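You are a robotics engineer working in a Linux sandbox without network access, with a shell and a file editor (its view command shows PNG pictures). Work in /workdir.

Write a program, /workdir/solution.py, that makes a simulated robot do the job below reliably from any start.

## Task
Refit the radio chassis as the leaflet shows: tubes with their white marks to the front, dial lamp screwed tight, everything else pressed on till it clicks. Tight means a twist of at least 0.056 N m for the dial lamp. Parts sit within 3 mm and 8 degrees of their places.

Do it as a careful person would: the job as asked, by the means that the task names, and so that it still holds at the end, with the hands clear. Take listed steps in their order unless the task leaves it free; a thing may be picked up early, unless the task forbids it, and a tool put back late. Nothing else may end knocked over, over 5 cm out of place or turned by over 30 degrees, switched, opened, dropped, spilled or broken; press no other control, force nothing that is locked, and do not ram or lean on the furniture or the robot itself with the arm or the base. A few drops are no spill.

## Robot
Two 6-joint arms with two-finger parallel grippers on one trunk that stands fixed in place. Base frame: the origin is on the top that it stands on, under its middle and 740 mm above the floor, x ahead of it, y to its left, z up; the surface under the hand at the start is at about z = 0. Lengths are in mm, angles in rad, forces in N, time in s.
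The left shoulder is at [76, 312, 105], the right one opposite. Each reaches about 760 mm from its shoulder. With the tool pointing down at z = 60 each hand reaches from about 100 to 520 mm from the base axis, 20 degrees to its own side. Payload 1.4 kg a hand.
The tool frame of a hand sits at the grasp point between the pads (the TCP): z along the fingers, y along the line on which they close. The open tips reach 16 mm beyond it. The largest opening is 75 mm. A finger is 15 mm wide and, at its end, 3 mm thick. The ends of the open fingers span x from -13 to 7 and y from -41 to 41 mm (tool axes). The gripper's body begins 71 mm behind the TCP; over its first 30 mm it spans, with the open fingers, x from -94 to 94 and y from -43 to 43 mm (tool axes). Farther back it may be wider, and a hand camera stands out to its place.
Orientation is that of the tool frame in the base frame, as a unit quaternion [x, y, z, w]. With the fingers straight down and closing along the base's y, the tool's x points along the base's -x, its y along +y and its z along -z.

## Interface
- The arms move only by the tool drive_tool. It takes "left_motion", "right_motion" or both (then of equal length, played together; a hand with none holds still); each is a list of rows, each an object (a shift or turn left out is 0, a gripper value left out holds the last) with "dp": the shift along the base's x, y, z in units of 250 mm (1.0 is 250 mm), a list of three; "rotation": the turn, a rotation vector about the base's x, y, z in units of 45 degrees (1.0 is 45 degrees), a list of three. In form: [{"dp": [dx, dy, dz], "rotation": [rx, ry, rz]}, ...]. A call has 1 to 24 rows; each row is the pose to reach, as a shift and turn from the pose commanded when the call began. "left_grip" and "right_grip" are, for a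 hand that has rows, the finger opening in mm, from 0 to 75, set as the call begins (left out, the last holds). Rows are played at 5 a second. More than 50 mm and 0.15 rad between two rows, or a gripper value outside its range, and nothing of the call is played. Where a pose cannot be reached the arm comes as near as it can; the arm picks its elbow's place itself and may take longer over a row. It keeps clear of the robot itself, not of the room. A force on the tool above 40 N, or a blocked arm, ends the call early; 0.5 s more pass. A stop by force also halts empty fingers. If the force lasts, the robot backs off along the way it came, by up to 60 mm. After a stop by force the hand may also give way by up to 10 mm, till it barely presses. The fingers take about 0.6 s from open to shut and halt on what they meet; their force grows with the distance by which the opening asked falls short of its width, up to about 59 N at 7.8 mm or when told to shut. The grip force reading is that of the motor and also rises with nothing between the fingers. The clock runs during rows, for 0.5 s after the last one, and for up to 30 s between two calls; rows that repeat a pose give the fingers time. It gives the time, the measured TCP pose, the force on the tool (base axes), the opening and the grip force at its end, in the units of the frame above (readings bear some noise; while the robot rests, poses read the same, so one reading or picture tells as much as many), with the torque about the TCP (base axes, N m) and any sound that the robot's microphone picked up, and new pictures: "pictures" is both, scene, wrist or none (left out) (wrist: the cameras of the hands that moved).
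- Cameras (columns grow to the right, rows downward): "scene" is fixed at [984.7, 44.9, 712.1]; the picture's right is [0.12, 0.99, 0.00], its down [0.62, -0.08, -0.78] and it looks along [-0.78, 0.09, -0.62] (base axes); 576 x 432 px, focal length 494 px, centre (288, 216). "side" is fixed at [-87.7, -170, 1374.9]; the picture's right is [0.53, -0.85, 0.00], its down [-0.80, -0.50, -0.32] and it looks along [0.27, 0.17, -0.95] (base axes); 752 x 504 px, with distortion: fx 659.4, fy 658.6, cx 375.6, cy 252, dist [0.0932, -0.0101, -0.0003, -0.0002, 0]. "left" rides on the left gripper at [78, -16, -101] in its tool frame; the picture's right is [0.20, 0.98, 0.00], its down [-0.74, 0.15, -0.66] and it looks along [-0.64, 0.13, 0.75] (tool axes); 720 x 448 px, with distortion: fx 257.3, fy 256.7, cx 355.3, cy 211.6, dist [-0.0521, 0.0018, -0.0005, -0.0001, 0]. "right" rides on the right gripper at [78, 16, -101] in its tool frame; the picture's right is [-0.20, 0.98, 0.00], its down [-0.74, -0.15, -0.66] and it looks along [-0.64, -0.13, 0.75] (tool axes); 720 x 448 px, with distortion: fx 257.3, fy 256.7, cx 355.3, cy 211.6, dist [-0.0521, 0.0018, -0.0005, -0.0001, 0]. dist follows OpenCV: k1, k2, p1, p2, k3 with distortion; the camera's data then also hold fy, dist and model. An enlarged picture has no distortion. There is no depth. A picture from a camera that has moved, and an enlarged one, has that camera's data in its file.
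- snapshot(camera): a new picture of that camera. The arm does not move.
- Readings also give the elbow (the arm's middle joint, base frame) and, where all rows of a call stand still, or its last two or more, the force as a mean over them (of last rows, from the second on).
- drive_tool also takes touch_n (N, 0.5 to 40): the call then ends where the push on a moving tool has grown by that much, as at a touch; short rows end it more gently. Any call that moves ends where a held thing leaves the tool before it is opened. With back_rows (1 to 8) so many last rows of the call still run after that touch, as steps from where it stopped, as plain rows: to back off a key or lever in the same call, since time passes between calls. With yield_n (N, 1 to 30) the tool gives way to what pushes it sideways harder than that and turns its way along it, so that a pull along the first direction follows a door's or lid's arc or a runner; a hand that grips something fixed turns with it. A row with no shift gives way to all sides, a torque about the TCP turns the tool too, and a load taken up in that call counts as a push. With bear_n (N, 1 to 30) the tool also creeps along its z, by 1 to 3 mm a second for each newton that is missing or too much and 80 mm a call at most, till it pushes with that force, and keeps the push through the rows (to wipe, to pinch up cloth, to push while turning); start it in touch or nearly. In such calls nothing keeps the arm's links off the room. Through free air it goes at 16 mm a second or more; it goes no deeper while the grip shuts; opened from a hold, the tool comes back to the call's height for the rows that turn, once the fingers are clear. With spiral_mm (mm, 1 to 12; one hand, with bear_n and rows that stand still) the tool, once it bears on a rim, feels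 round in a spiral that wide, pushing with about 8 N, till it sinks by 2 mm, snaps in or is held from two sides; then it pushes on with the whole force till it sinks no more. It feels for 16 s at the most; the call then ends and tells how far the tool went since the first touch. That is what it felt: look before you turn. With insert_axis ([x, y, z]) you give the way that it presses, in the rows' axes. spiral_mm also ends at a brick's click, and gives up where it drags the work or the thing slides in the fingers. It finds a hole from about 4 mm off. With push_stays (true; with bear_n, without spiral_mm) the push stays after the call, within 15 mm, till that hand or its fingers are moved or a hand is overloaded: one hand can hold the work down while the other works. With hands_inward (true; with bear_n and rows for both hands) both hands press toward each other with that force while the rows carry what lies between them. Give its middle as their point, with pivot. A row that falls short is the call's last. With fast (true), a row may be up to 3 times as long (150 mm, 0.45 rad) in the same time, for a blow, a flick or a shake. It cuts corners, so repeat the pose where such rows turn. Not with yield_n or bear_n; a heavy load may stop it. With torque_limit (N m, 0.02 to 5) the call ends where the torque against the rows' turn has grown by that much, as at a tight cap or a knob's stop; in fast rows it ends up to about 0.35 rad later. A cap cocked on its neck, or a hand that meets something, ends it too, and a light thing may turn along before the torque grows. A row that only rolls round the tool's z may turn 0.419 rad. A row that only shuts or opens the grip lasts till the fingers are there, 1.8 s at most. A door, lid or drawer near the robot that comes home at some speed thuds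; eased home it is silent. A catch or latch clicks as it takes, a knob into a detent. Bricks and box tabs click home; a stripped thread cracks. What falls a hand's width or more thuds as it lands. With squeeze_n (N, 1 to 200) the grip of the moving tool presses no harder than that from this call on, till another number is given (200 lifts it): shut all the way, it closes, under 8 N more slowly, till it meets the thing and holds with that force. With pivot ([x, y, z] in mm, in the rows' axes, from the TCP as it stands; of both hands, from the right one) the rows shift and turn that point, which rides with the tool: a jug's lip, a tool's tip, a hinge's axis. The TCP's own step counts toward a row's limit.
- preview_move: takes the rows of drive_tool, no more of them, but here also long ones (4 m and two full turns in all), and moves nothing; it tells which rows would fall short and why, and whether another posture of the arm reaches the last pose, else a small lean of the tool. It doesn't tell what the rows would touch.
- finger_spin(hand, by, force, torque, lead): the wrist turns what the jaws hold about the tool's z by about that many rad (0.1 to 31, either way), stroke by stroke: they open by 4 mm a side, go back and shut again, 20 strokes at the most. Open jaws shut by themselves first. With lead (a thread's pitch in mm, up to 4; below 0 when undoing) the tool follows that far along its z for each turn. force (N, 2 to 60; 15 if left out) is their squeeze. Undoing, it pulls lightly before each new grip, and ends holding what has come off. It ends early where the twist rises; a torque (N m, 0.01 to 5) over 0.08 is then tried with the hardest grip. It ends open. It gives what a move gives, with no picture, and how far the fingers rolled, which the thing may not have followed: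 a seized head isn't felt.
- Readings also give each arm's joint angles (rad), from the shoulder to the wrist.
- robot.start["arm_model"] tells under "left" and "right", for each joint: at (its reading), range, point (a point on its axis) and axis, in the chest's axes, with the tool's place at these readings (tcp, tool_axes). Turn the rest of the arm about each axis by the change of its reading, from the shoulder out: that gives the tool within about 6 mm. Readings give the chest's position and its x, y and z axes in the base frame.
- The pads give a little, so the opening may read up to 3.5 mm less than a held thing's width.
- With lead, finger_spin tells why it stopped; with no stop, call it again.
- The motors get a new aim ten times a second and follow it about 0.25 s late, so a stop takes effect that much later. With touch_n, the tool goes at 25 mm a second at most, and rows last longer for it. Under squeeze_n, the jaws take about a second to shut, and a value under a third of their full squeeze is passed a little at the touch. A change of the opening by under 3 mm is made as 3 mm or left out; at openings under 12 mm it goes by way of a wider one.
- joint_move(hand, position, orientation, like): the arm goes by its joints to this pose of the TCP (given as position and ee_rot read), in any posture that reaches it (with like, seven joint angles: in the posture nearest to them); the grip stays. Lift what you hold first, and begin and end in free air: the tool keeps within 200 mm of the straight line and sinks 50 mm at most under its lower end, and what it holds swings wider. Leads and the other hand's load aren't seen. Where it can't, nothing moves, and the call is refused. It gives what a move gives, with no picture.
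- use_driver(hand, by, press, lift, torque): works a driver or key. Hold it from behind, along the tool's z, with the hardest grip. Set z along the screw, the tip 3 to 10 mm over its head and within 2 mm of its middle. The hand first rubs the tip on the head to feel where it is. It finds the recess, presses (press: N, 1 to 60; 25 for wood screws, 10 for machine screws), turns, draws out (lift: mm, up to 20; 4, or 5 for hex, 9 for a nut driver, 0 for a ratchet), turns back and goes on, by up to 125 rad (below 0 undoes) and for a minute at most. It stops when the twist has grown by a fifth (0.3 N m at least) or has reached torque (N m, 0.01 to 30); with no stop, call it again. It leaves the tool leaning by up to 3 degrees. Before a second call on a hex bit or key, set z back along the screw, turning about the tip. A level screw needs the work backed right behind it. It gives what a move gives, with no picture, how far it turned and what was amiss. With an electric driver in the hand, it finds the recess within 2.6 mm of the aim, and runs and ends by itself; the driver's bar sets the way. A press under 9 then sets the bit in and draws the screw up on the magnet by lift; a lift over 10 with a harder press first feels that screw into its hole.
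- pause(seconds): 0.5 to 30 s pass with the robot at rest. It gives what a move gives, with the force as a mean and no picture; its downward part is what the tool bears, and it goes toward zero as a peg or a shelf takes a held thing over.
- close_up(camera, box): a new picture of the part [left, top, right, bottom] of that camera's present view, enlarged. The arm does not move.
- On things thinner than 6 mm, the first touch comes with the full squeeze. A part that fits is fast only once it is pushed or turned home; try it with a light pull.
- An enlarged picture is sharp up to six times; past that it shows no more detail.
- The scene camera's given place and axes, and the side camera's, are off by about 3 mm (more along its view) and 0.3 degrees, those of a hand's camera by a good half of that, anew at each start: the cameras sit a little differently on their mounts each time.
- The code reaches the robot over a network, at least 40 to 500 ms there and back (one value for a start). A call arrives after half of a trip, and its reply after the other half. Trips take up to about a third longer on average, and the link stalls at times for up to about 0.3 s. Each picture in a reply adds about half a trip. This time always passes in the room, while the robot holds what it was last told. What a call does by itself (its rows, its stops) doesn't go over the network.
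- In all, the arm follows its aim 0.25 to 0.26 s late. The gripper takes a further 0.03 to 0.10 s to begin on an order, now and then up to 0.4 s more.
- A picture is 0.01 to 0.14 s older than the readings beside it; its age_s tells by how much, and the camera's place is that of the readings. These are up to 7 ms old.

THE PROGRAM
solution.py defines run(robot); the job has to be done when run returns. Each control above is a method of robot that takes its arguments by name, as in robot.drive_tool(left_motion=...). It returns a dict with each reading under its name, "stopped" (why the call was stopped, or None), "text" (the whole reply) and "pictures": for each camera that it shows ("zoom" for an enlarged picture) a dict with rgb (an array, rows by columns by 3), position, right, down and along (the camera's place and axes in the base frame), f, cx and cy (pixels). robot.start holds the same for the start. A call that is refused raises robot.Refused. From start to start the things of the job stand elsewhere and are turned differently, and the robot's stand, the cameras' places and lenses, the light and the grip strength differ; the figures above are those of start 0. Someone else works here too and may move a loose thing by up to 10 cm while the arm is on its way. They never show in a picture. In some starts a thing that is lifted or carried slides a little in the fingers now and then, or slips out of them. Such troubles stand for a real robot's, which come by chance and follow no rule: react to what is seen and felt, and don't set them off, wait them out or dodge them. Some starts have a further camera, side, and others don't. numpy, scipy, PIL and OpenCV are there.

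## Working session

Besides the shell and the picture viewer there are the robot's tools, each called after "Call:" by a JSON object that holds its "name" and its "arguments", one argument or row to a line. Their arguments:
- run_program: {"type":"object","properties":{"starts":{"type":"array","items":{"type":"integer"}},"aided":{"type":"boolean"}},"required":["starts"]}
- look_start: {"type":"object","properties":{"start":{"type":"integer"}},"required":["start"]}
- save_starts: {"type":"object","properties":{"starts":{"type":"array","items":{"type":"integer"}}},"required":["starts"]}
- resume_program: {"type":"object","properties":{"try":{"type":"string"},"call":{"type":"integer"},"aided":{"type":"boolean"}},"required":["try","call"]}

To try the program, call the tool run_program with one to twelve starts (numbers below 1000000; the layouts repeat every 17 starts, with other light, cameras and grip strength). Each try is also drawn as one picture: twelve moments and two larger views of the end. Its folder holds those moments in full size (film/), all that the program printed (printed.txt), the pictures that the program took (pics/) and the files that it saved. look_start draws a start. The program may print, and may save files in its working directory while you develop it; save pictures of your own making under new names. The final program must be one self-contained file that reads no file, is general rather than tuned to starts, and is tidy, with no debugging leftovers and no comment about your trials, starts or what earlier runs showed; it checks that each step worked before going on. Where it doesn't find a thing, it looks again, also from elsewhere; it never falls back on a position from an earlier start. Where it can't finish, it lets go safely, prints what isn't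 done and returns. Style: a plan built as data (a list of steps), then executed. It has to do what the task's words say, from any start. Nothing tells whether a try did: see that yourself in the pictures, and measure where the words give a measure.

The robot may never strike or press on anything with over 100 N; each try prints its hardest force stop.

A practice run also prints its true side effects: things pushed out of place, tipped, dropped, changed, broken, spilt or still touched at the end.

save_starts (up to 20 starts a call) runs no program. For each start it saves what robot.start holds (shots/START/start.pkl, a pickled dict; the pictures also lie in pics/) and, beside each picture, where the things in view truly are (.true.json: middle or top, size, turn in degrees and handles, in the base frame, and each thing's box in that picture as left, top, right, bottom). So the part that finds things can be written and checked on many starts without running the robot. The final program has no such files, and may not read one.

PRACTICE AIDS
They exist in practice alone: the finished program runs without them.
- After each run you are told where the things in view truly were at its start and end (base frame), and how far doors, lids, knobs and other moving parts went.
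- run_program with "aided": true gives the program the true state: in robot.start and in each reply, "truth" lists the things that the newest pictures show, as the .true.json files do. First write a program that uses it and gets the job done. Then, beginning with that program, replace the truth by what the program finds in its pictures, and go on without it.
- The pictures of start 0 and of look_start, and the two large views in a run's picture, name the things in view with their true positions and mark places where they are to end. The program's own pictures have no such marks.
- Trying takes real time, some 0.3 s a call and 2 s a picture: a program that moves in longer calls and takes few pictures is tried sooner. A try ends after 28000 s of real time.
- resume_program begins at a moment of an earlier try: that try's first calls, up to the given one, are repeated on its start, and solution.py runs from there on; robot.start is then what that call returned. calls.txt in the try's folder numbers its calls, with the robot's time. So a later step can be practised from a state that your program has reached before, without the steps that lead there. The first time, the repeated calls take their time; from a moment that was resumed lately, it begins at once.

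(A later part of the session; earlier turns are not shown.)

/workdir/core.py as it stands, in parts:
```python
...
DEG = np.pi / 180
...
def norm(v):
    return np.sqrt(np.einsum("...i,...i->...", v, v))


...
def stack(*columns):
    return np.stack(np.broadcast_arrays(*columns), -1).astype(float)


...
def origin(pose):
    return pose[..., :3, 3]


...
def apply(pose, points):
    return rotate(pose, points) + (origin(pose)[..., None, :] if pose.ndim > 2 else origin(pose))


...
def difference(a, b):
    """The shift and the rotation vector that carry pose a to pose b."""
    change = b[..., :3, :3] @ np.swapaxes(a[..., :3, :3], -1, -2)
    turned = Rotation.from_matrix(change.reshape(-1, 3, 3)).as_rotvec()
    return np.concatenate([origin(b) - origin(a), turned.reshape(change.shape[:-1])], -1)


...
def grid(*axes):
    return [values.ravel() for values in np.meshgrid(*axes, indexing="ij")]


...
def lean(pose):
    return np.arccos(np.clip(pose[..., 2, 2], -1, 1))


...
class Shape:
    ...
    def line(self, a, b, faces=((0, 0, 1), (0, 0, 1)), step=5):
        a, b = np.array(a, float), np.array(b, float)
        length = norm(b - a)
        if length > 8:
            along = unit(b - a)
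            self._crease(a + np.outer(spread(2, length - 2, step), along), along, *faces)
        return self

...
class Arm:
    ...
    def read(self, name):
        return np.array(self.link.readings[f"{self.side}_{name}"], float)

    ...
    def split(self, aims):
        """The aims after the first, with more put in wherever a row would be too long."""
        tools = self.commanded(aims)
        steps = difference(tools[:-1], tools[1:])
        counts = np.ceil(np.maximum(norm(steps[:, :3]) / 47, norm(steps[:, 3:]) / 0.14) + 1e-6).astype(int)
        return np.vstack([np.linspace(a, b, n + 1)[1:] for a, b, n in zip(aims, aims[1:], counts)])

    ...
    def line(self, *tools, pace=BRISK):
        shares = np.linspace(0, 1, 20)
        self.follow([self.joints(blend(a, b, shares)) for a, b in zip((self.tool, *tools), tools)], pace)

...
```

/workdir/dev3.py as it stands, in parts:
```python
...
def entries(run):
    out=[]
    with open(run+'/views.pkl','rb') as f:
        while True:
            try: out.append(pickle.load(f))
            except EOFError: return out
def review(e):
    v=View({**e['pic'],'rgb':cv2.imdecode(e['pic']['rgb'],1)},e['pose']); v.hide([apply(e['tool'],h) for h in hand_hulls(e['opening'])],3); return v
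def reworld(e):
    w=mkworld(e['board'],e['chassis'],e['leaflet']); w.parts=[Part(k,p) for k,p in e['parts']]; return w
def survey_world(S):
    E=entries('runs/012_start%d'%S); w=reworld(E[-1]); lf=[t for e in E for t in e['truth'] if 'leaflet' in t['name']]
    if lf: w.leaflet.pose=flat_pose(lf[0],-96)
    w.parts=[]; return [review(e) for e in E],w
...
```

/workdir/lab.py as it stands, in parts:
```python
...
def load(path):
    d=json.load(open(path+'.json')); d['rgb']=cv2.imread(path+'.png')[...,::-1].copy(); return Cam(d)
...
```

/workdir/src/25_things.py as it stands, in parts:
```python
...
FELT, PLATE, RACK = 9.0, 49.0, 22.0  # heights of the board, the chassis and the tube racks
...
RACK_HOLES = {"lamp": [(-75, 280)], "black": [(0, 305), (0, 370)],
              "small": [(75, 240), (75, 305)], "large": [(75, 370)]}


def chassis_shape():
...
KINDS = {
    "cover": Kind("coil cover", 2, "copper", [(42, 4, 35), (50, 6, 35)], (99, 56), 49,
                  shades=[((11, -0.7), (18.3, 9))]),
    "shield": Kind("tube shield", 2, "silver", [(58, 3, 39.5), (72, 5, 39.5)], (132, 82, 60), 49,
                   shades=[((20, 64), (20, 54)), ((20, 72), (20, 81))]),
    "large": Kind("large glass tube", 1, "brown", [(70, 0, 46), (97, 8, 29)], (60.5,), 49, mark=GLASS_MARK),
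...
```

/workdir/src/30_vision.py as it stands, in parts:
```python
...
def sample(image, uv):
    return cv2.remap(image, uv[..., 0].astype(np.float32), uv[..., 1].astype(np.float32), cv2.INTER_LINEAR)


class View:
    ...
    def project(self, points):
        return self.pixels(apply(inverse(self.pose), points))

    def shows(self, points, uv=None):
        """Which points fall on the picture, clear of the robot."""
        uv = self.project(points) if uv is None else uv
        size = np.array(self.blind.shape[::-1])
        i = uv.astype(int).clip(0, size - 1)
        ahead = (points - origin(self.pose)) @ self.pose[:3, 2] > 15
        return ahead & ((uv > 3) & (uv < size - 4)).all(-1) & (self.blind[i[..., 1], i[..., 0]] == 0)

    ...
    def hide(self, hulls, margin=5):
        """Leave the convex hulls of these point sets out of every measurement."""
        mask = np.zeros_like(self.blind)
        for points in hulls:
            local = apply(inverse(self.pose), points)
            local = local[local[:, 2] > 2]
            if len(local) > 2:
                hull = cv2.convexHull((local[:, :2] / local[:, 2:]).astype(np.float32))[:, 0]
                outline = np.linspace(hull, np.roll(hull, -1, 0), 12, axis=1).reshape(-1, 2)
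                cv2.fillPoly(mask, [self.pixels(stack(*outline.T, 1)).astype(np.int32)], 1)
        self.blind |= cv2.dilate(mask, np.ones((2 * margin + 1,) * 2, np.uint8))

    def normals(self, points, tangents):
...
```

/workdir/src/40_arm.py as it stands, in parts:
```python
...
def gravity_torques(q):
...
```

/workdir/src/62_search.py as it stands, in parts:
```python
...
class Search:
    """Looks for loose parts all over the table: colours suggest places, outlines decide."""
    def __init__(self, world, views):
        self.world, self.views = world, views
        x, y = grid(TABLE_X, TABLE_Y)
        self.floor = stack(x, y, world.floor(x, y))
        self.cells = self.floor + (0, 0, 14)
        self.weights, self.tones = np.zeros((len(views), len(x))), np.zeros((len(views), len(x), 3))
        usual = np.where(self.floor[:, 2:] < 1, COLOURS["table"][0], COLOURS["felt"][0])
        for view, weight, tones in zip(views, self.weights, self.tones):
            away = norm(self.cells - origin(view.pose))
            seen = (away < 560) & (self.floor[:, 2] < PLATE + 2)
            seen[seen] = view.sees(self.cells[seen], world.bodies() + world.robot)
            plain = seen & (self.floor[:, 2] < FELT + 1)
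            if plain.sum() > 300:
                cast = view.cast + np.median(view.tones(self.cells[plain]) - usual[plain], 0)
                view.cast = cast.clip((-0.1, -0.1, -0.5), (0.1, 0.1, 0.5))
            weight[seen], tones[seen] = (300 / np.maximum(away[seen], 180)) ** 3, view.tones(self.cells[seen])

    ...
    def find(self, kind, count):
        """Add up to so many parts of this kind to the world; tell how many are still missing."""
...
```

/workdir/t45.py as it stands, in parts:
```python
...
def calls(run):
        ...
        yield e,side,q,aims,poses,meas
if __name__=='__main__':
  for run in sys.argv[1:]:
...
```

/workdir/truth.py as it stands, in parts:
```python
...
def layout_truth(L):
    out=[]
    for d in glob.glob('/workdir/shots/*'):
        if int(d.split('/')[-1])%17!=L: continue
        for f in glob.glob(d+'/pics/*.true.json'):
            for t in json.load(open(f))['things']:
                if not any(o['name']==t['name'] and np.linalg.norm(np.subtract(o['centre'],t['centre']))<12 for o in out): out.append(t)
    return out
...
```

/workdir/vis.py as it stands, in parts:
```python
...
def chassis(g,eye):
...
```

```bash
cd /workdir; python3 - <<'EOF'
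from t45 import *
prev=None
for e,side,q,aims,poses,meas in calls('016_start2'):
    if side=='l'+'eft' and len(aims)>9 and e['n']<700: print(e['n'],len(aims),'q',(q/DEG).round(),'aim-q',((aims[-1]-q)/DEG).round(1),'F',e['state']['left_ft_force'])
EOF
grep -h "hover" runs/016_start*/log.txt | cut -c1-110 | head -70
```

```text
9 13 q [  52.   -3.    7.  -18.   21. -100.] aim-q [ 0.3 -1.3  1.4 -1.2  1.2  0.5] F [2.3, 2.5, 3.1]
15 17 q [ 54. -27.   6. -14.  -0.  -0.] aim-q [ 0.5 -0.4  0.8  0.8 -0.5  0.6] F [2.2, 1.2, 2.0]
31 18 q [ 79.  16.  25. -15.  40. -38.] aim-q [ 0.5  0.8  0.6 -0.6  1.1 -0.6] F [1.0, 0.9, 1.3]
33 12 q [ 49. -26.  37. -35.  14. -36.] aim-q [-0.4 -0.6  0.9 -1.  -0.8  0.8] F [0.7, 1.3, 1.3]
42 24 q [ -9.   3.  10. -20.   6.  34.] aim-q [-0.3  0.8 -1.   0.8  0.8  2.1] F [-3.4, 0.3, -1.5]
57 12 q [-15.  15.  -6. -12.   1.  -1.] aim-q [ 0.5  1.  -1.   0.6 -0.6 -0.7] F [-4.6, 0.9, -2.3]
83 11 q [-14.  15.   4. -21.   1.  -1.] aim-q [ 0.4 -1.4 -1.   0.4 -0.6 -1. ] F [-0.3, -0.1, -1.1]
98 18 q [-15.  15.   4. -22.   0.  -2.] aim-q [ 0.4 -1.4  1.  -0.5 -0.4 -0.6] F [2.7, -0.8, 1.2]
103 15 q [-15.  14.   5. -22.   0.  -2.] aim-q [ 0.6  1.2 -1.6  0.9  0.8 -0.6] F [-3.7, 0.6, -1.3]
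138 11 q [ 49.  26. -19. -10.  24.  33.] aim-q [ 0.   1.2 -1.4  0.8  1.1  0.9] F [-3.0, -4.8, -3.1]
142 12 q [ 38.  15.   1. -28.  18.  59.] aim-q [ 0.4  1.2 -1.3  0.8  1.   1. ] F [-3.2, -3.7, -1.6]
149 21 q [-37.  31. -29. -21. -10. -37.] aim-q [ 0.1  1.  -1.  -1.3 -0.9 -0.5] F [-4.3, 4.2, -2.5]
169 14 q [ 24.  16.  -8. -21.  21.  29.] aim-q [-0.   1.1  1.1 -1.2  1.2  0.8] F [-0.5, 0.1, 1.3]
171 10 q [ 15. -14.  29. -54.   1. -22.] aim-q [-0.3 -0.9  1.3 -1.5 -0.6 -0.9] F [2.4, 1.2, 1.1]
173 12 q [ 14.  16.  -4. -29.  14.  40.] aim-q [-0.6  1.1 -1.2  0.8  0.6  0.7] F [-4.7, -1.0, -2.7]
182 15 q [-46.  22. -21. -21.  -8. -31.] aim-q [-0.3  1.1  0.6 -0.9 -1.  -1.3] F [0.1, 1.2, 1.4]
200 16 q [ 26.   8.   2. -32.  15.  53.] aim-q [ 0.1 -0.3  0.9 -1.   0.9  0.9] F [2.2, 0.8, 2.5]
211 16 q [-22.  17. -12. -26.  -1.  -9.] aim-q [-0.1  1.2 -1.7 -0.5 -0.5 -0.4] F [-3.8, 1.9, -3.3]
231 14 q [ 35.  17. -12. -24.  18.  62.] aim-q [ 0.2 -1.2  1.  -1.   0.9  1.1] F [2.9, 2.5, 1.4]
242 13 q [-14.  15. -16. -20.  -3. -15.] aim-q [ 0.1 -1.4  0.8 -1.4 -0.5 -0.4] F [4.4, 0.5, 2.4]
259 17 q [ 55. -26.   5. -15.   0.   0.] aim-q [-0.  -0.2  0.3  0.3 -0.4  0.2] F [1.6, -1.0, 1.1]
320 24 q [-58.  33. -25. -38. -12. -28.] aim-q [-0.7  1.2 -1.8 -1.1 -1.5 -0.6] F [-2.3, 3.0, -3.7]
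330 16 q [-35.  18. -14. -27. -21. -48.] aim-q [-0.2 -1.5  0.3 -0.6 -0.7 -0.3] F [4.2, -2.0, 1.7]
359 24 q [ 55. -26.   5. -15.   1.  -1.] aim-q [-0.  -0.1  0.3  0.7 -0.7  1. ] F [0.4, -0.6, 1.3]
393 24 q [-28.   8. -12. -12.   9.  72.] aim-q [-1.2 -0.5  0.9 -0.3 -0.4  1.4] F [-3.3, 1.2, -3.5]
394 14 q [-61.  39. -40.  -8.  12. 103.] aim-q [-0.7 -0.8  2.8 -2.  -0.4  0.1] F [-3.9, 5.1, -2.1]
396 24 q [ 12.  -8.  -5. -12.   6.  40.] aim-q [-0.5 -1.6  2.  -1.1 -2.  -1.7] F [1.9, 0.5, 3.2]
397 14 q [ 54. -27.   6. -15.   1.  -1.] aim-q [ 0.4 -0.6  0.9 -0.2 -1.3  0.1] F [2.0, 0.6, 3.0]
581 24 q [-15.  38. -47. -31.  30. -49.] aim-q [-0.4  1.1 -1.  -0.4  1.3  0.1] F [-4.2, -0.3, -4.2]
582 10 q [-36.  53. -38. -47.  40. -63.] aim-q [-0.3 -0.9 -0.4 -0.1  0.7  0.4] F [6.0, -4.2, 1.4]
584 24 q [ 51. -23.   2. -15.   2.  -4.] aim-q [ 0.7 -1.3  2.1  1.2 -1.8  2.3] F [0.4, -0.6, 2.3]
644 15 q [ 12. -17.  51. -18.  45. -21.] aim-q [-1.9  0.5  1.9 -1.1  1.3 -0.1] F [0.6, 0.7, 2.0]
646 15 q [ 55. -26.   5. -16.   2.  -1.] aim-q [-0.3 -1.2 -0.6  2.3 -2.4  1.1] F [0.9, -0.8, -3.1]
650 15 q [-65. -20.  31. -23. -18. -68.] aim-q [-2.   2.2  0.1  0.1 -0.3 -1.7] F [1.3, 0.1, 1.7]
662 10 q [-20.  23. -37. -10.  10.  19.] aim-q [-1.4 -0.6  2.   0.1 -1.2  0.7] F [-4.9, 1.8, -3.2]
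691 17 q [ 54. -26.   5. -16.   1.  -1.] aim-q [ 0.5 -1.1  1.4  0.5 -1.7  0.5] F [1.4, 0.3, 2.9]
  50  117     hover 67.25 [ 0.1 -0.2 14.8] [ 0.1 -0.4 -0.2] T[-1.  0.  0.] z92 tilt 0 yaw 0.0
 150  373     hover 60.5 [ 0.7 -0.2 15. ] [0.2 0.1 0.1] T[-1.  0.  0.] z96 tilt 0 yaw 0.0
 185  419     hover 60.5 [ 0.3 -0.4 14.1] [-0.1  0.4  0. ] T[-1.  1.  0.] z95 tilt 1 yaw 0.0
 219  468     hover 60.5 [-0.1 -0.1 15. ] [ 0.1  0.1 -0.1] T[-2.  1.  2.] z107 tilt 1 yaw -1.0
 299  686     hover 60.5 [-5.5 -4.7 40.4] [ 7.9 -9.5 -9.7] T[-2. -0.  1.] z131 tilt 12 yaw -9.0
 321  720     hover 60.5 [ 0.2  0.5 16.5] [-0.4  0.4  0.4] T[-1. -1.  1.] z108 tilt 1 yaw 0.0
  49  116     hover 67.25 [ 0.3  0.3 14.5] [-0.2  0.   0.2] T[-3.  1.  2.] z93 tilt 2 yaw 178.0
 127  380     hover 60.5 [ 0.4 -0.6 15.2] [-0.1  0.  -0.4] T[-1.  1.  1.] z97 tilt 0 yaw -3.0
 158  423     hover 60.5 [ 1.  -0.9 13.2] [-0.4  0.1  0.2] T[-1.  0.  0.] z94 tilt 1 yaw -2.0
 187  464     hover 60.5 [ 0.1 -0.6 12.9] [-0.2 -0.2 -0.4] T[-1.  0.  1.] z104 tilt 0 yaw -2.0
 218  508     hover 60.5 [ 0.  -0.1 13.6] [-0.3  0.1 -0.1] T[-1.  1.  1.] z105 tilt 0 yaw -1.0
 248  551     hover 60.5 [ 0.1  0.2 15. ] [-0.1 -0.5 -0.1] T[-1.  1. -0.] z119 tilt 0 yaw -1.0
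 283  612     hover 99 [-0.3  0.2 50.3] [-0.3  0.  -0.1] T[-1. -1. -3.] z127 tilt 0 yaw -16.0
 291  620     hover 56 [ 2.3 -2.7 10.7] [0.4 0.4 0. ] T[-0. -0. -1.] z90 tilt 0 yaw -16.0
 308  647     hover 12.0 [ 1.1 -0.   1.6] [ 5.3 -2.1 -0.5] T[2. 2. 1.] z42 tilt 6 yaw 255.0
 339  700     hover 99 [ 2.4 -0.4 51.5] [-0.8  0.2  0.2] T[-1.  1. -0.] z131 tilt 0 yaw -61.0
 345  706     hover 56 [ 0.3 -0.5  9.8] [-1.   0.2  0.3] T[-0.  1. -1.] z89 tilt 1 yaw -61.0
 383  775     hover 30.299999999999997 [0.5 0.5 5.1] [-0.1  0.3  0.2] T[ 0. -1.  1.] z33 tilt 90 yaw 202.0
 415  838     hover 30.299999999999997 [0.3 0.3 3.7] [0.1 0.2 0.2] T[ 0.  0. -1.] z30 tilt 90 yaw -22.0
 454  891     hover 99 [ 0.4  0.4 50. ] [-0.  -0.4  0.2] T[ 1.  0. -1.] z129 tilt 0 yaw 250.0
 460  898     hover 56 [-0.1  0.4 12.1] [-0.  -0.6  0.1] T[-1.  1. -1.] z91 tilt 0 yaw 251.0
 489  954     hover 31.699999999999996 [-0.2 -0.2  4.1] [0.7 0.  0.2] T[-1. -1. -2.] z30 tilt 90 yaw 68.0
 521  998     hover 132 [-1.1 -1.2 84.5] [-0.6  0.7  0.1] T[-1. -2. -1.] z177 tilt 1 yaw 161.0
 526 1004     hover 82 [ 0.1  0.4 34.5] [-0.3  0.5  0.3] T[-0. -1.  1.] z129 tilt 1 yaw 161.0
 534 1012     hover 60 [ 0.3  0.6 13.3] [ 0.4  1.  -0.3] T[-0. -1.  1.] z108 tilt 1 yaw 161.0
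 570 1068     hover 31.699999999999996 [-0.3  0.8  6. ] [ 0.2 -0.  -0. ] T[ 1. -0.  0.] z35 tilt 90 yaw -66.0
 604 1131     hover 132 [-0.4 -0.3 79.3] [-1.1  0.6  0.3] T[-2. -1.  0.] z173 tilt 1 yaw -64.0
 612 1140     hover 82 [-1.6  0.3 32.2] [-1.1  0.3  0.4] T[ 0. -1.  0.] z126 tilt 1 yaw -64.0
 620 1148     hover 60 [-0.7 -0.  13.1] [-0.8  0.7  0.7] T[-2. -1.  2.] z109 tilt 1 yaw -64.0
 635 1171     hover 3.0 [-2.3 -2.1  1.8] [-0.8  0.4  0.2] T[-0. -4. -0.] z46 tilt 1 yaw -32.0
 671 1231     hover 132 [  1.9   1.3 116.2] [-10.    2.3   2.7] T[-2. -1.  1.] z210 tilt 11 yaw -87.0
 674 1235     hover 82 [ 0.3 -0.6 42.2] [-4.   1.6  1. ] T[-1. -3.  0.] z136 tilt 4 yaw -89.0
 679 1240     hover 60 [ 0.8  0.  20.1] [-5.3  2.5  1.5] T[-1. -2.  1.] z114 tilt 6 yaw -88.0
 728 1320     hover 12.0 [ 6.3 -3.4 32.1] [-0.3  1.4  2.9] T[-1. -4. -2.] z49 tilt 1 yaw 121.0
 764 1377     hover 74 [ 5.4 -1.4 46.4] [ 5.6 10.6 -0.8] T[ 3.  7. 10.] z131 tilt 28 yaw 114.0
 780 1399     hover 74 [ 5.6 -2.4 44.5] [ 4.6 11.6 -1.5] T[ 3.  6. 10.] z129 tilt 46 yaw 111.0
 796 1420     hover 74 [ 4.7 -0.9 45.9] [ 4.2 10.9 -0.5] T[ 3.  5. 10.] z131 tilt 49 yaw 111.0
 818 1450     hover 12.0 [ 6.8 -0.9 30.5] [3.3 9.2 0.8] T[-1.  9. 10.] z60 tilt 52 yaw 114.0
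 851 1495     hover 74 [ 5.3 -2.1 61.1] [ 0.3 -0.2 -0.4] T[-0. -2. -1.] z135 tilt 1 yaw -20.0
 867 1516     hover 74 [ 4.5 -3.4 59.9] [ 1.4  1.6 -0.6] T[ 1. -1. -2.] z133 tilt 4 yaw -20.0
 883 1536     hover 74 [ 5.2 -3.8 57. ] [ 0.3  0.1 -0.4] T[ 1. -2. -2.] z130 tilt 6 yaw -20.0
 904 1568     hover 12.0 [ 5.9  0.2 63.1] [6.6 5.4 1.6] T[-1.  5. -4.] z78 tilt 8 yaw 105.0
 915 1580     hover 12.0 [ 5.7 -0.3 66.5] [6.7 4.2 2.4] T[ 0.  4. -4.] z82 tilt 6 yaw 105.0
 947 1620     hover 74 [ 5.6 -1.2 63.5] [ 6.5  5.  -1.6] T[ 0.  1. -3.] z136 tilt 6 yaw 115.0
 959 1637     hover 74 [ 0.  -0.3 13.5] [0.4 0.5 0.5] T[ 1.  2. -3.] z86 tilt 1 yaw 117.0
 972 1652     hover 74 [-1.  -1.9  3.9] [0.1 1.3 1.2] T[ 1.  2. -4.] z75 tilt 1 yaw 118.0
 993 1685     hover 3.0 [1.6 3.2 7.2] [1.5 0.2 0.7] T[-2. -4. -6.] z11 tilt 2 yaw -59.0
1001 1694     hover 3.0 [ 1.5 -2.5  6.4] [-0.2  0.3  0.7] T[-1. -5. -7.] z10 tilt 1 yaw -59.0
1012 1707     hover 3.0 [ 2.5 -0.9  6.3] [-0.2  0.3  0.2] T[-2. -5. -7.] z10 tilt 1 yaw -59.0
1027 1725     hover 3.0 [ 3.1 -0.6  5.7] [-0.2  0.9  1.8] T[-1. -4. -6.] z10 tilt 0 yaw -27.0
1038 1738     hover 3.0 [ 2.2 -2.8  5.9] [-0.5  1.2  1.5] T[-1. -5. -6.] z10 tilt 1 yaw -28.0
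1049 1750     hover 3.0 [ 2.8 -1.9  5.5] [0.2 0.8 1. ] T[-0. -5. -6.] z10 tilt 0 yaw -28.0
1064 1770     hover 3.0 [ 3.2 -2.6  5.5] [-0.5  0.5 -0.1] T[ 2. -2. -5.] z11 tilt 0 yaw 46.0
1075 1783     hover 3.0 [ 2.7 -1.1  6.1] [-0.8  1.1  1.9] T[ 3. -3. -5.] z11 tilt 1 yaw 48.0
1086 1796     hover 3.0 [ 2.6 -0.9  5.5] [-0.5  0.4  1.1] T[ 3. -4. -6.] z10 tilt 0 yaw 47.0
1101 1814     hover 3.0 [ 1.9 -1.3  6. ] [0.4 0.5 0.2] T[ 4.  0. -5.] z11 tilt 1 yaw 77.0
1111 1825     hover 3.0 [ 2.8 -2.   5.7] [-0.1  0.2  0.4] T[ 3. -1. -6.] z10 tilt 1 yaw 77.0
1122 1838     hover 3.0 [ 3.4 -1.5  6.5] [-0.2  0.4  0.5] T[ 2.  0. -6.] z11 tilt 1 yaw 77.0
1137 1856     hover 3.0 [ 2.8 -1.   5.7] [0.5 1.  0.5] T[ 2.  2. -5.] z11 tilt 2 yaw 107.0
1148 1868     hover 3.0 [ 4.2 -1.4  6.2] [-0.3  0.1  0.6] T[ 1.  1. -5.] z11 tilt 1 yaw 107.0
1159 1881     hover 3.0 [ 3.8 -0.7  5.7] [-0.1  0.2  0.6] T[ 2.  0. -6.] z10 tilt 1 yaw 107.0
1174 1899     hover 3.0 [ 3.8 -1.8  6.7] [-0.1  0.5  0.6] T[-1.  2. -6.] z11 tilt 1 yaw 137.0
1185 1912     hover 3.0 [ 5.1 -2.   6.4] [-0.3 -0.3  0.4] T[ 1.  2. -6.] z11 tilt 1 yaw 137.0
1192 1920     hover 3.0 [ 2.  -0.7  5.7] [-0.1  0.   0.2] T[ 1.  2. -6.] z10 tilt 1 yaw 137.0
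1210 1952     hover 3.0 [  4.3  13.4 131.3] [ -8.  -25.1 -99.4] T[-0.  1. -6.] z135 tilt 24 yaw 168.0
1223 1972     hover 3.0 [-3.8  0.3  5.9] [-0.2  1.4  1.3] T[ 1.  1. -5.] z11 tilt 2 yaw 108.0
1234 1984     hover 3.0 [ 5.1 -0.4  6. ] [ 0.1 -1.6  0.2] T[ 2.  1. -5.] z11 tilt 3 yaw 108.0
  56  124     hover 67.25 [-0.2 -1.  14.7] [ 0.2 -0.2 -0.7] T[-0.  2. 15.] z107 tilt 21 yaw -23.0
  52  121     hover 67.25 [ 0.   0.1 13.8] [0.4 0.1 0. ] T[-2. -1.  0.] z91 tilt 2 yaw -77.0
 171  536     hover 60.5 [ 0.8 -0.1 16.3] [ 0.1 -0.2 -0.2] T[-0.  1.  0.] z97 tilt 0 yaw -1.0
```

```bash
cd /workdir; for s in 2 7 14; do grep -h "finger_spin\|joint_move" runs/016_start$s/log.txt | cut -c1-330; echo; done; cat runs/016_start2/printed.txt | head; sed -n 68,76p runs/016_start7/calls.txt | cut -c1-200; python3 - <<'EOF'
import pickle
L=pickle.load(open('/workdir/runs/016_start7/log.pkl','rb'))
for e in L:
    if e['control'] in('finger_spin','joint_move'):
        s=e['state']; print(e['n'],e['control'],s['clock'],s['left_ft_torque'],s['left_grip_width'],[(t['centre'],t['yaw'],t['tilt']) for t in s['truth'] if 'lamp' in t['name']])
print([t for t in L[100]['state']['truth'] if 'lamp' in t['name']])
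EOF
```

```text
  66  162    [finger_spin] fingers rolled: 3.491 | strokes: 5
  71  196    [finger_spin] fingers rolled: 3.491 | strokes: 5
  80  239    [finger_spin] fingers rolled: 3.491 | strokes: 6
  85  265    [finger_spin] fingers rolled: 3.491 | strokes: 3
  95  312    [finger_spin] fingers rolled: 3.491 | strokes: 6
 100  336    [finger_spin] fingers rolled: 1.71 | strokes: 3 | stopped: the twist at the wrist rose to the torque asked for
 105  354    [finger_spin] fingers rolled: 0.0 | strokes: 2 | stopped: the twist at the wrist rose to the torque asked for

  71  200    [finger_spin] fingers rolled: 3.491 | strokes: 4
  78  244    [finger_spin] fingers rolled: 3.491 | strokes: 5
  85  304    [finger_spin] fingers rolled: 3.491 | strokes: 3
  94  336    [finger_spin] fingers rolled: 3.491 | strokes: 2
 104  369    [finger_spin] fingers rolled: 3.491 | strokes: 2
 114  405    [finger_spin] fingers rolled: 1.257 | strokes: 3 | stopped: the twist at the wrist rose to the torque asked for
 122  445    [finger_spin] fingers rolled: 1.606 | strokes: 3 | stopped: the twist at the wrist rose to the torque asked for
 130  472    [finger_spin] fingers rolled: 0.105 | strokes: 2 | stopped: the twist at the wrist rose to the torque asked for
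 140  495    [finger_spin] fingers rolled: 0.087 | strokes: 2 | stopped: the twist at the wrist rose to the torque asked for

  70  158    [finger_spin] fingers rolled: 3.491 | strokes: 3
  77  185    [finger_spin] fingers rolled: 3.491 | strokes: 3
  84  212    [finger_spin] fingers rolled: 3.491 | strokes: 3
  94  248    [finger_spin] fingers rolled: 3.491 | strokes: 5
 103  277    [finger_spin] fingers rolled: 3.491 | strokes: 3
 113  312    [finger_spin] fingers rolled: 1.955 | strokes: 4 | stopped: the twist at the wrist rose to the torque asked for
 123  338    [finger_spin] fingers rolled: 0.087 | strokes: 2 | stopped: the twist at the wrist rose to the torque asked for

15 setbacks | Not done: press on knob 3 of 3. | real 3461 cpu 144
68 137.9 s snapshot
69 139.3 s drive_tool
70 139.6 s snapshot
71 199.6 s finger_spin
72 200.5 s joint_move
73 201.9 s drive_tool
74 205.5 s drive_tool
75 205.8 s snapshot
76 207.1 s drive_tool
71 finger_spin 199.6 [0.05, 0.03, 0.06] 75.2 [([344.0, 119.0, 79.0], -4.0, 0)]
72 joint_move 200.5 [0.0, -0.03, 0.01] 75.2 [([344.0, 119.0, 79.0], -4.0, 0)]
78 finger_spin 244.2 [0.04, 0.02, 0.03] 26.0 [([344.0, 119.0, 78.0], 160.0, 0)]
79 joint_move 245.2 [0.02, -0.01, 0.01] 26.0 [([344.0, 119.0, 78.0], 160.0, 0)]
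85 finger_spin 304.5 [-0.03, 0.08, 0.03] 75.2 [([344.0, 119.0, 77.0], -36.0, 0)]
86 joint_move 305.6 [0.02, 0.0, 0.0] 75.2 [([344.0, 119.0, 77.0], -36.0, 0)]
94 finger_spin 335.8 [-0.02, 0.06, 0.02] 26.0 [([344.0, 119.0, 76.0], 124.0, 0)]
95 joint_move 336.8 [0.02, 0.01, 0.04] 26.0 [([344.0, 119.0, 76.0], 124.0, 0)]
104 finger_spin 369.4 [-0.01, 0.04, 0.05] 26.0 [([344.0, 119.0, 75.0], -69.0, 0)]
105 joint_move 370.4 [-0.01, -0.03, 0.0] 26.0 [([344.0, 119.0, 75.0], -69.0, 0)]
114 finger_spin 404.8 [0.01, -0.02, 0.03] 26.0 [([344.0, 119.0, 75.0], -143.0, 0)]
115 joint_move 405.8 [0.03, 0.04, 0.0] 26.0 [([344.0, 119.0, 75.0], -143.0, 0)]
122 finger_spin 445.2 [-0.01, 0.02, -0.06] 26.4 [([344.0, 119.0, 75.0], 152.0, 0)]
123 joint_move 446.2 [0.01, -0.02, 0.03] 26.4 [([344.0, 119.0, 75.0], 152.0, 0)]
130 finger_spin 471.5 [0.0, 0.01, -0.07] 25.6 [([344.0, 119.0, 75.0], 149.0, 0)]
131 joint_move 472.5 [-0.01, 0.02, -0.03] 25.6 [([344.0, 119.0, 75.0], 149.0, 0)]
140 finger_spin 494.7 [-0.03, -0.02, -0.05] 26.0 [([344.0, 119.0, 75.0], 138.0, 0)]
141 joint_move 495.7 [0.0, 0.0, -0.01] 26.0 [([344.0, 119.0, 75.0], 138.0, 0)]
[{'name': 'dial lamp', 'centre': [344.0, 119.0, 76.0], 'size': [17.0, 17.0, 41.0], 'yaw': 124.0, 'tilt': 0, 'foot_top_z': [56.0, 97.0]}]
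```

```bash
cd /workdir; cat > t46.py <<'EOF'
from dev4 import *
ims=[]
for run in ('016_start7','016_start2','016_start14'):
    E=entries('runs/'+run)[:12]
    best=None
    for e in E:
        v=review(e); p=apply(e['board'],np.array([[-111,-70,9.],[-111,70,9]]))
        if v.shows(p).all():
            d=norm(p.mean(0)-origin(v.pose))
            if best is None or d<best[0]: best=(d,e,v)
    d,e,v=best
    x,y=np.meshgrid(np.arange(-80,-140,-.2),np.arange(110,-110,-.2),indexing='ij')
    im=sample(v.rgb,v.project(apply(e['board'],stack(x,y,9).reshape(-1,3))).reshape(*x.shape,2))[...,::-1].copy()
    for yy in range(-100,101,20): cv2.putText(im,str(yy),(int((110-yy)*5),290),0,.4,(0,255,0)); cv2.line(im,(int((110-yy)*5),0),(int((110-yy)*5),300),(0,255,0),1)
    for xx in range(-130,-80,10): cv2.putText(im,str(xx),(0,int((-80-xx)*5)),0,.4,(0,255,0)); cv2.line(im,(0,int((-80-xx)*5)),(1100,int((-80-xx)*5)),(0,255,0),1)
    ims.append(im)
cv2.imwrite('v/label.png',np.vstack(ims))
EOF
python3 t46.py
```

```text
(no output)
```

View /workdir/v/label.png

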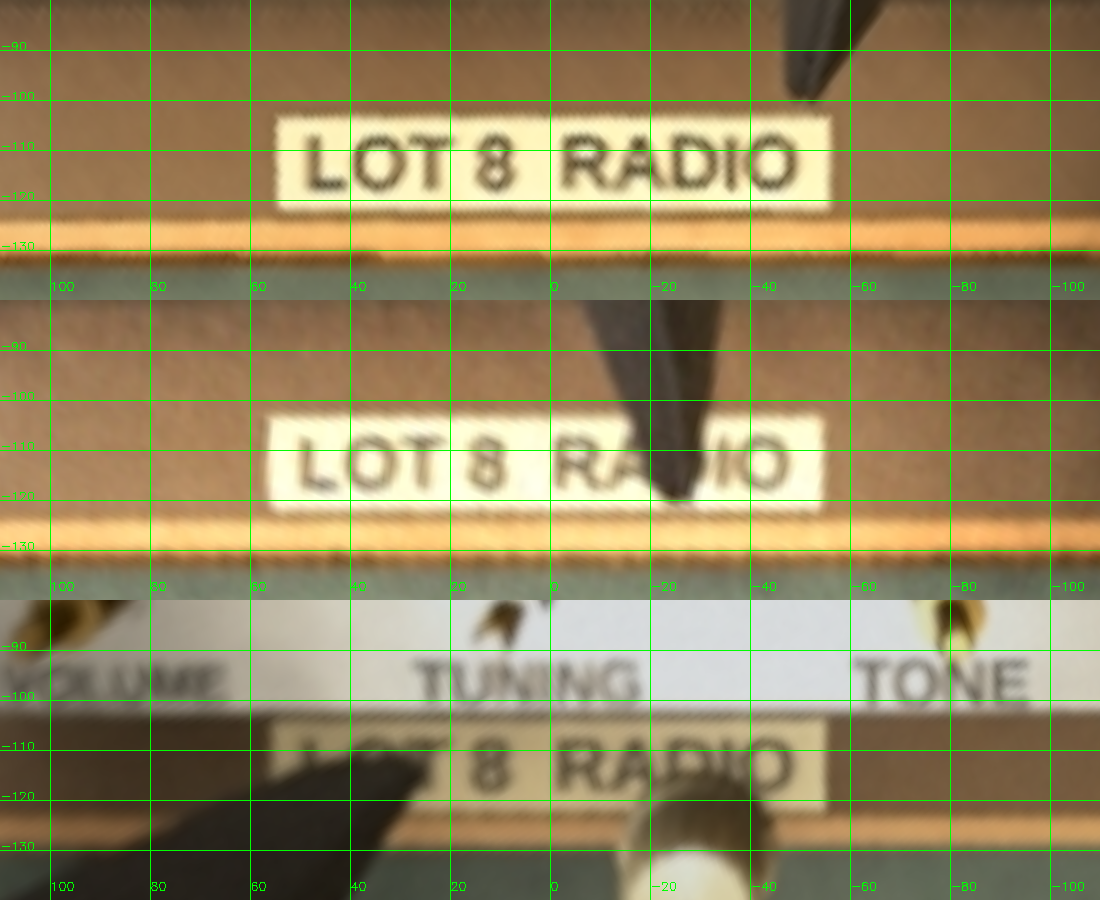

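```bash
cd /workdir; cp -r src src_ctx5a; cat t37.py; python3 - <<'EOF'
import re
p='/workdir/src/30_vision.py'; s=open(p).read()
s=s.replace('''        self.blind |= cv2.dilate(mask, np.ones((2 * margin + 1,) * 2, np.uint8))
''','''        self.blind = self.blind | cv2.dilate(mask, np.ones((2 * margin + 1,) * 2, np.uint8))
        return self
''')
open(p,'w').write(s)
p='/workdir/src/25_things.py'; s=open(p).read()
s=s.replace('''              "small": [(75, 240), (75, 305)], "large": [(75, 370)]}
''','''              "small": [(75, 240), (75, 305)], "large": [(75, 370)]}
BOARD_LABEL = stack(*grid((-122, -103), (-55, 55)), FELT)
''')
open(p,'w').write(s)
p='/workdir/src/62_search.py'; s=open(p).read()
s=s.replace('''        self.world, self.views = world, views
''','''        views = [copy(view).hide([apply(world.board.pose, BOARD_LABEL)], 2) for view in views]
        self.world, self.views = world, views
''')
open(p,'w').write(s)
EOF
python3 build.py
cat > t47.py <<'EOF'
"scores of all candidates, true or false"
from dev4 import *
from dev3 import survey_world
import sys
def data(run):
    if run.startswith('012'): V,w=survey_world(int(run.split('start')[1]))
    else:
        E=entries('runs/'+run); n=next(i for i,e in enumerate(E) if e['parts']); w=reworld(E[n]); w.parts=[]; V=[review(e) for e in E[:n]]
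    return V,w
if __name__=='__main__':
  for run in sys.argv[1:]:
    V,w=data(run); T=layout_truth(int(run.split('start')[1])%17); ch=next(t for t in T if 'chassis' in t['name'])
    off=np.r_[np.array(ch['centre'][:2])-origin(w.chassis.pose)[:2],0]; s=Search(w,V); out=[]
    old=Search.around
    def around(self,kind,cells):
        sc,p=old(self,kind,cells); rec(sc,p,'t'); return sc,p
    def rec(sc,p,tag):
        if not sc: return
        t=min((t for t in T if p.kind in t['name']),key=lambda t:norm(np.array(t['centre'])-off-p.middle)); d=norm(np.array(t['centre'])-off-p.middle)
        l=lean(p.pose)/DEG; bad=d>7 or min(abs(l-t['tilt']),abs(180-l-t['tilt']) if t['tilt']>45 else 999)>20
        out.append('%s%s %.2f%s'%(p.kind[:3],'R'*(tag=='r'),sc,'!(d%.0f l%.0f/%d)'%(d,l,t['tilt']) if bad else ''))
    Search.around=around; oldr=Search.in_racks
    def racks(self,k,c):
        r=oldr(self,k,c); [rec(*x,'r') for x in r]; return r
    Search.in_racks=racks
    miss={k:s.find(k,KINDS[k].count) for k in KINDS}
    Search.around=old; Search.in_racks=oldr
    print(run[-7:],' '.join(out),'MISS',{k:v for k,v in miss.items() if v},flush=True)
EOF
(python3 t47.py 012_start{0,1,2,3,4,5} 016_start{2,5} > a.txt &  python3 t47.py 012_start{6,7,8,9,10,11} 016_start{7,14} > b.txt; wait); cat a.txt b.txt
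```

```text
from dev3 import *
import sys,core
COUNT=dict(cover=2,shield=2,large=1,small=2,black=2,lamp=1,knob=3)
F=pickle.load(open('sfit.pkl','rb'))
oj=Search.on_table
def ot(s,kind,count):
    r=oj(s,kind,count); print('  ',kind,[round(float(x[0]),2) for x in r],end=''); return r
if '-v' in sys.argv: Search.on_table=ot
for S in map(int,[a for a in sys.argv[1:] if a[0]!='-']):
    V,w=survey_world(S); T=[t for t in layout_truth(S) if kind_of(t)]; w.parts=[]
    t0=time.time(); s=Search(w,V); t1=time.time()
    miss={k:s.find(k,n) for k,n in COUNT.items()}; out=[]
    for p in w.parts:
        i,t=min([(i,t) for i,t in enumerate(T) if kind_of(t)==p.kind],key=lambda it:norm(p.middle-it[1]['centre']))
        o='%s %.0f/%.0f'%(p.kind[:2],norm(p.middle-t['centre']),lean(p.pose)/DEG-t['tilt'])
        if p.spec.shades: o+=' c%.2f'%shade_contrast(p.views,p,w.bodies(p))
        if p.pose[:3,2]@F[S][i][1][:3,2]<.9: o+=' FLIP'*(p.kind in('knob','lamp'))
        if p.spec.mark:
            a,sure=read_mark(V,p,w.bodies(p)); o+=' m%.1f(%.2f)'%(wrap(heading(p.pose)+a-(t['yaw']+90)*DEG)/DEG,sure)
        if not p.spec.mark: out.append(o)
    print('\n',S,'t %.1f %.1f'%(t1-t0,time.time()-t1),{k:n for k,n in miss.items() if n},' | '.join(out))
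_start0 cov 1.14 cov 1.12 shi 1.04 shi 1.07 larR 0.63 smaR 0.63 smaR 0.60 blaR 1.00 blaR 0.99 lam 1.17 lam 0.58!(d610 l4/85) kno 1.08 kno 0.88!(d5 l75/0) MISS {'knob': 1}
_start1 cov 1.07 cov 1.07 shi 1.04 shi 0.96 larR 0.66 smaR 0.64 smaR 0.67 blaR 1.05 blaR 0.98 lamR 0.88 kno 1.02 kno 1.03 kno 0.93 MISS {}
_start2 cov 1.18 cov 1.13 shi 1.03 shi 1.03 larR 0.73 smaR 0.75 smaR 0.71 blaR 1.02 blaR 1.05 lamR 0.87 kno 1.01 kno 1.03!(d7 l5/0) kno 0.89 MISS {}
_start3 cov 1.16 cov 1.04 shi 0.95 shi 1.05 larR 0.72 smaR 0.64 smaR 0.67 blaR 1.03 blaR 1.01 lamR 0.90 kno 1.02 kno 1.06 kno 0.99 kno 0.56!(d412 l93/0) MISS {}
_start4 cov 1.13 cov 1.05 shi 0.97 shi 1.12 shi 0.49!(d306 l87/101) larR 0.63 smaR 0.66 smaR 0.69 blaR 1.05 blaR 1.02 lamR 0.81 kno 1.04 kno 1.03 kno 1.03 MISS {}
_start5 cov 1.11 cov 1.02 shi 1.08 shi 1.11 larR 0.64 smaR 0.64 smaR 0.68 blaR 1.04 blaR 1.05 lamR 0.68 kno 0.95 kno 0.84!(d4 l166/0) kno 0.90 MISS {}
_start2 cov 1.04 cov 1.14 shi 1.01 shi 0.99 larR 0.74 smaR 0.74 smaR 0.73 blaR 1.03 blaR 1.03 lamR 0.85 kno 0.99 kno 0.97 kno 0.99 MISS {}
_start5 cov 1.09 cov 1.03 shi 1.07 shi 1.09 larR 0.65 smaR 0.65 smaR 0.69 blaR 1.01 blaR 1.05 lamR 0.72 kno 0.93 kno 0.83!(d4 l168/0) kno 0.91 MISS {}
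_start6 cov 1.05 cov 1.14 shi 1.11 shi 1.09 larR 0.71 smaR 0.71 smaR 0.73 blaR 1.06 blaR 1.09 lamR 0.72 kno 0.85 kno 0.97 kno 1.00 MISS {}
_start7 cov 1.10 cov 1.03 shi 1.07 shi 0.98 larR 0.66 smaR 0.66 smaR 0.69 blaR 1.03 blaR 1.06 lamR 0.72 kno 1.02 kno 1.07 kno 0.98 MISS {}
_start8 cov 1.11 cov 1.07 shi 1.07 shi 1.01 larR 0.70 smaR 0.69 smaR 0.75 blaR 1.06 blaR 1.07 lamR 0.79 kno 0.96 kno 0.98!(d12 l42/33) kno 0.56!(d121 l91/0) MISS {'knob': 1}
_start9 cov 1.08 cov 1.01 shi 1.03 shi 0.96 larR 0.69 smaR 0.70 smaR 0.67 blaR 1.06 blaR 1.04 lamR 0.90 kno 1.00 kno 1.02 kno 1.01 MISS {}
start10 cov 1.21 cov 1.13 shi 1.06 shi 1.09 larR 0.67 smaR 0.67 smaR 0.69 blaR 0.99 blaR 1.02 lam 0.86!(d248 l36/85) lam 1.11!(d10 l76/85) kno 1.06 kno 0.98 kno 1.02 kno 0.52!(d343 l173/0) MISS {}
start11 cov 0.99 cov 1.08 shi 0.93 shi 1.04 larR 0.73 smaR 0.65 smaR 0.68 blaR 1.02 blaR 1.05 lam 1.15!(d9 l79/84) kno 0.93 kno 0.91 kno 1.00 MISS {}
_start7 cov 1.12 cov 1.02 shi 1.07 shi 0.98 larR 0.66 smaR 0.64 smaR 0.69 blaR 1.03 blaR 1.06 lamR 0.73 kno 1.02 kno 1.04 kno 0.96 MISS {}
start14 cov 1.16 cov 1.07 shi 0.95 shi 1.03 larR 0.65 smaR 0.67 smaR 0.68 blaR 1.01 blaR 1.01 lamR 0.78 kno 1.04 kno 1.06 kno 1.02 kno 0.69!(d331 l178/0) kno 0.59!(d318 l177/0) kno 0.55!(d313 l170/0) MISS {}
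```

```bash
cd /workdir; cat > t48.py <<'EOF'
from t45 import *
import matplotlib; matplotlib.use('Agg'); import matplotlib.pyplot as plt
D=[]
for k,run in enumerate(('016_start2','016_start5','016_start7','016_start14')):
    last={}
    for e,side,q,aims,poses,meas in calls(run):
        q0=last.get(side); last[side]=q
        if q0 is None or e['state']['stopped'] or len(aims)<3 or len(aims)>12 or (k==0 and side=='left' and e['n']>393) or (k==0 and e['n']>700): continue
        if len(aims)==5 and norm(aims[-1]-aims[-3])<1e-6: continue
        st=norm(difference(poses[:-1],poses[1:])[:,:3]).max()
        if st>22: continue
        D.append(np.r_[(q-q0)/DEG,(aims[-1]-q)/DEG,gravity_torques(q),k*2+(side=='left'),st])
D=np.array(D); print(len(D))
fig,ax=plt.subplots(2,5,figsize=(17,8))
for j in range(5):
    m=np.abs(D[:,j])>.3
    ax[0,j].scatter(D[:,j].clip(-8,8),D[:,6+j],c=D[:,18],s=9,cmap='tab10'); ax[0,j].set_ylim(-2.2,2.2); ax[0,j].grid(); ax[0,j].set_title('j%d aim-q vs move'%(j+1))
    ax[1,j].scatter(D[m,12+j],D[m,6+j],c=np.sign(D[m,j]),s=9,cmap='coolwarm'); ax[1,j].set_ylim(-2.2,2.2); ax[1,j].grid(); ax[1,j].set_title('vs gravity torque')
plt.tight_layout(); plt.savefig('v/lead.png',dpi=75)
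EOF
python3 t48.py
```

```text
Traceback (most recent call last):
  File "/workdir/t48.py", line 2, in <module>
    import matplotlib; matplotlib.use('Agg'); import matplotlib.pyplot as plt
    ^^^^^^^^^^^^^^^^^
ModuleNotFoundError: No module named 'matplotlib'
```

View /workdir/v/lead.png

```text
The path /workdir/v/lead.png does not exist. Please provide a valid path.
```

```bash
cd /workdir; python3 - <<'EOF'
s=open('t48.py').read()
s=s.replace("import matplotlib; matplotlib.use('Agg'); import matplotlib.pyplot as plt\n","")
s=s[:s.index('fig,ax')]+'''
for j in range(5):
    print('joint',j+1)
    for lo,hi in((-99,-3),(-3,-1),(-1,-.2),(.2,1),(1,3),(3,99)):
        m=(D[:,j]>lo)&(D[:,j]<hi)
        if m.sum()>3:
            A=np.c_[np.ones(m.sum()),D[m,12+j]-D[m,12+j].mean()]; c=np.linalg.lstsq(A,D[m,6+j],rcond=None)[0]
            print('   move',lo,hi,'n',m.sum(),'aim-q pct',np.percentile(D[m,6+j],(10,30,50,70,90)).round(2).tolist(),'g %.1f slope %.2f'%(D[m,12+j].mean(),c[1]),'by arm',[round(float(np.median(D[m&(D[:,17]==a),6+j])),2) for a in range(8) if (m&(D[:,17]==a)).sum()>2])
'''
open('t48.py','w').write(s)
EOF
python3 t48.py
```

```text
254
joint 1
   move -99 -3 n 56 aim-q pct [-0.59, -0.48, -0.35, -0.29, -0.06] g 0.0 slope 0.00 by arm [-0.49]
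   move -1 -0.2 n 33 aim-q pct [-0.47, -0.32, -0.11, -0.04, 0.17] g 0.0 slope 0.00 by arm []
   move 0.2 1 n 32 aim-q pct [0.11, 0.19, 0.27, 0.35, 0.47] g 0.0 slope 0.00 by arm []
   move 1 3 n 12 aim-q pct [0.27, 0.31, 0.38, 0.44, 0.5] g 0.0 slope 0.00 by arm []
   move 3 99 n 27 aim-q pct [0.06, 0.32, 0.43, 0.5, 0.54] g 0.0 slope 0.00 by arm []
joint 2
   move -99 -3 n 51 aim-q pct [-1.24, -0.97, -0.79, -0.64, -0.21] g 3.8 slope -0.13 by arm []
   move -3 -1 n 48 aim-q pct [-1.52, -1.28, -1.13, -0.96, -0.5] g 6.1 slope -0.14 by arm []
   move -1 -0.2 n 22 aim-q pct [-1.66, -1.33, -1.13, -0.42, 0.62] g 6.9 slope -0.20 by arm []
   move 0.2 1 n 25 aim-q pct [0.64, 0.83, 0.98, 1.05, 1.55] g 7.4 slope 0.18 by arm []
   move 1 3 n 42 aim-q pct [0.67, 0.87, 0.96, 1.05, 1.16] g 6.4 slope 0.06 by arm []
   move 3 99 n 48 aim-q pct [0.63, 0.8, 0.87, 1.12, 1.28] g 6.2 slope -0.01 by arm [1.16]
joint 3
   move -99 -3 n 114 aim-q pct [-1.75, -1.32, -1.17, -1.05, -0.82] g 4.8 slope -0.44 by arm []
   move -3 -1 n 20 aim-q pct [-1.34, -1.15, -1.0, -0.88, -0.69] g 4.4 slope 0.23 by arm []
   move -1 -0.2 n 10 aim-q pct [-2.35, -1.72, -1.36, -1.21, -0.99] g 4.8 slope -6.53 by arm []
   move 0.2 1 n 4 aim-q pct [0.46, 0.48, 0.63, 0.79, 0.79] g 4.4 slope -0.15 by arm []
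   move 1 3 n 7 aim-q pct [0.04, 0.25, 0.52, 0.55, 1.56] g 4.7 slope 1.11 by arm []
   move 3 99 n 93 aim-q pct [0.2, 0.52, 0.69, 0.83, 1.06] g 4.8 slope 0.22 by arm [0.56]
joint 4
   move -99 -3 n 84 aim-q pct [-1.39, -1.13, -0.97, -0.83, -0.49] g 0.3 slope -0.31 by arm [-0.99]
   move -3 -1 n 7 aim-q pct [-1.09, -0.89, -0.82, -0.74, -0.58] g 0.4 slope -0.57 by arm []
   move -1 -0.2 n 13 aim-q pct [-1.54, -0.86, -0.73, -0.64, -0.22] g 0.3 slope -0.44 by arm []
   move 0.2 1 n 13 aim-q pct [0.34, 0.61, 0.69, 0.88, 0.95] g 0.2 slope 0.17 by arm []
   move 1 3 n 18 aim-q pct [0.41, 0.51, 0.62, 0.71, 1.33] g 0.1 slope 1.70 by arm []
   move 3 99 n 109 aim-q pct [0.57, 0.76, 0.9, 1.06, 1.35] g 0.2 slope 0.25 by arm []
joint 5
   move -99 -3 n 53 aim-q pct [-1.28, -1.11, -0.96, -0.78, -0.62] g 0.1 slope -0.93 by arm [-1.37]
   move -3 -1 n 8 aim-q pct [-0.71, -0.64, -0.59, -0.43, 0.14] g 0.0 slope -9.15 by arm []
   move -1 -0.2 n 28 aim-q pct [-0.91, -0.72, -0.63, -0.57, -0.39] g 0.0 slope 0.98 by arm []
   move 0.2 1 n 14 aim-q pct [0.25, 0.46, 0.6, 0.91, 1.13] g -0.1 slope 1.40 by arm []
   move 1 3 n 5 aim-q pct [0.26, 0.39, 0.51, 0.73, 1.43] g -0.1 slope -6.59 by arm []
   move 3 99 n 35 aim-q pct [0.69, 0.76, 1.01, 1.14, 1.43] g -0.1 slope -0.84 by arm []
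```

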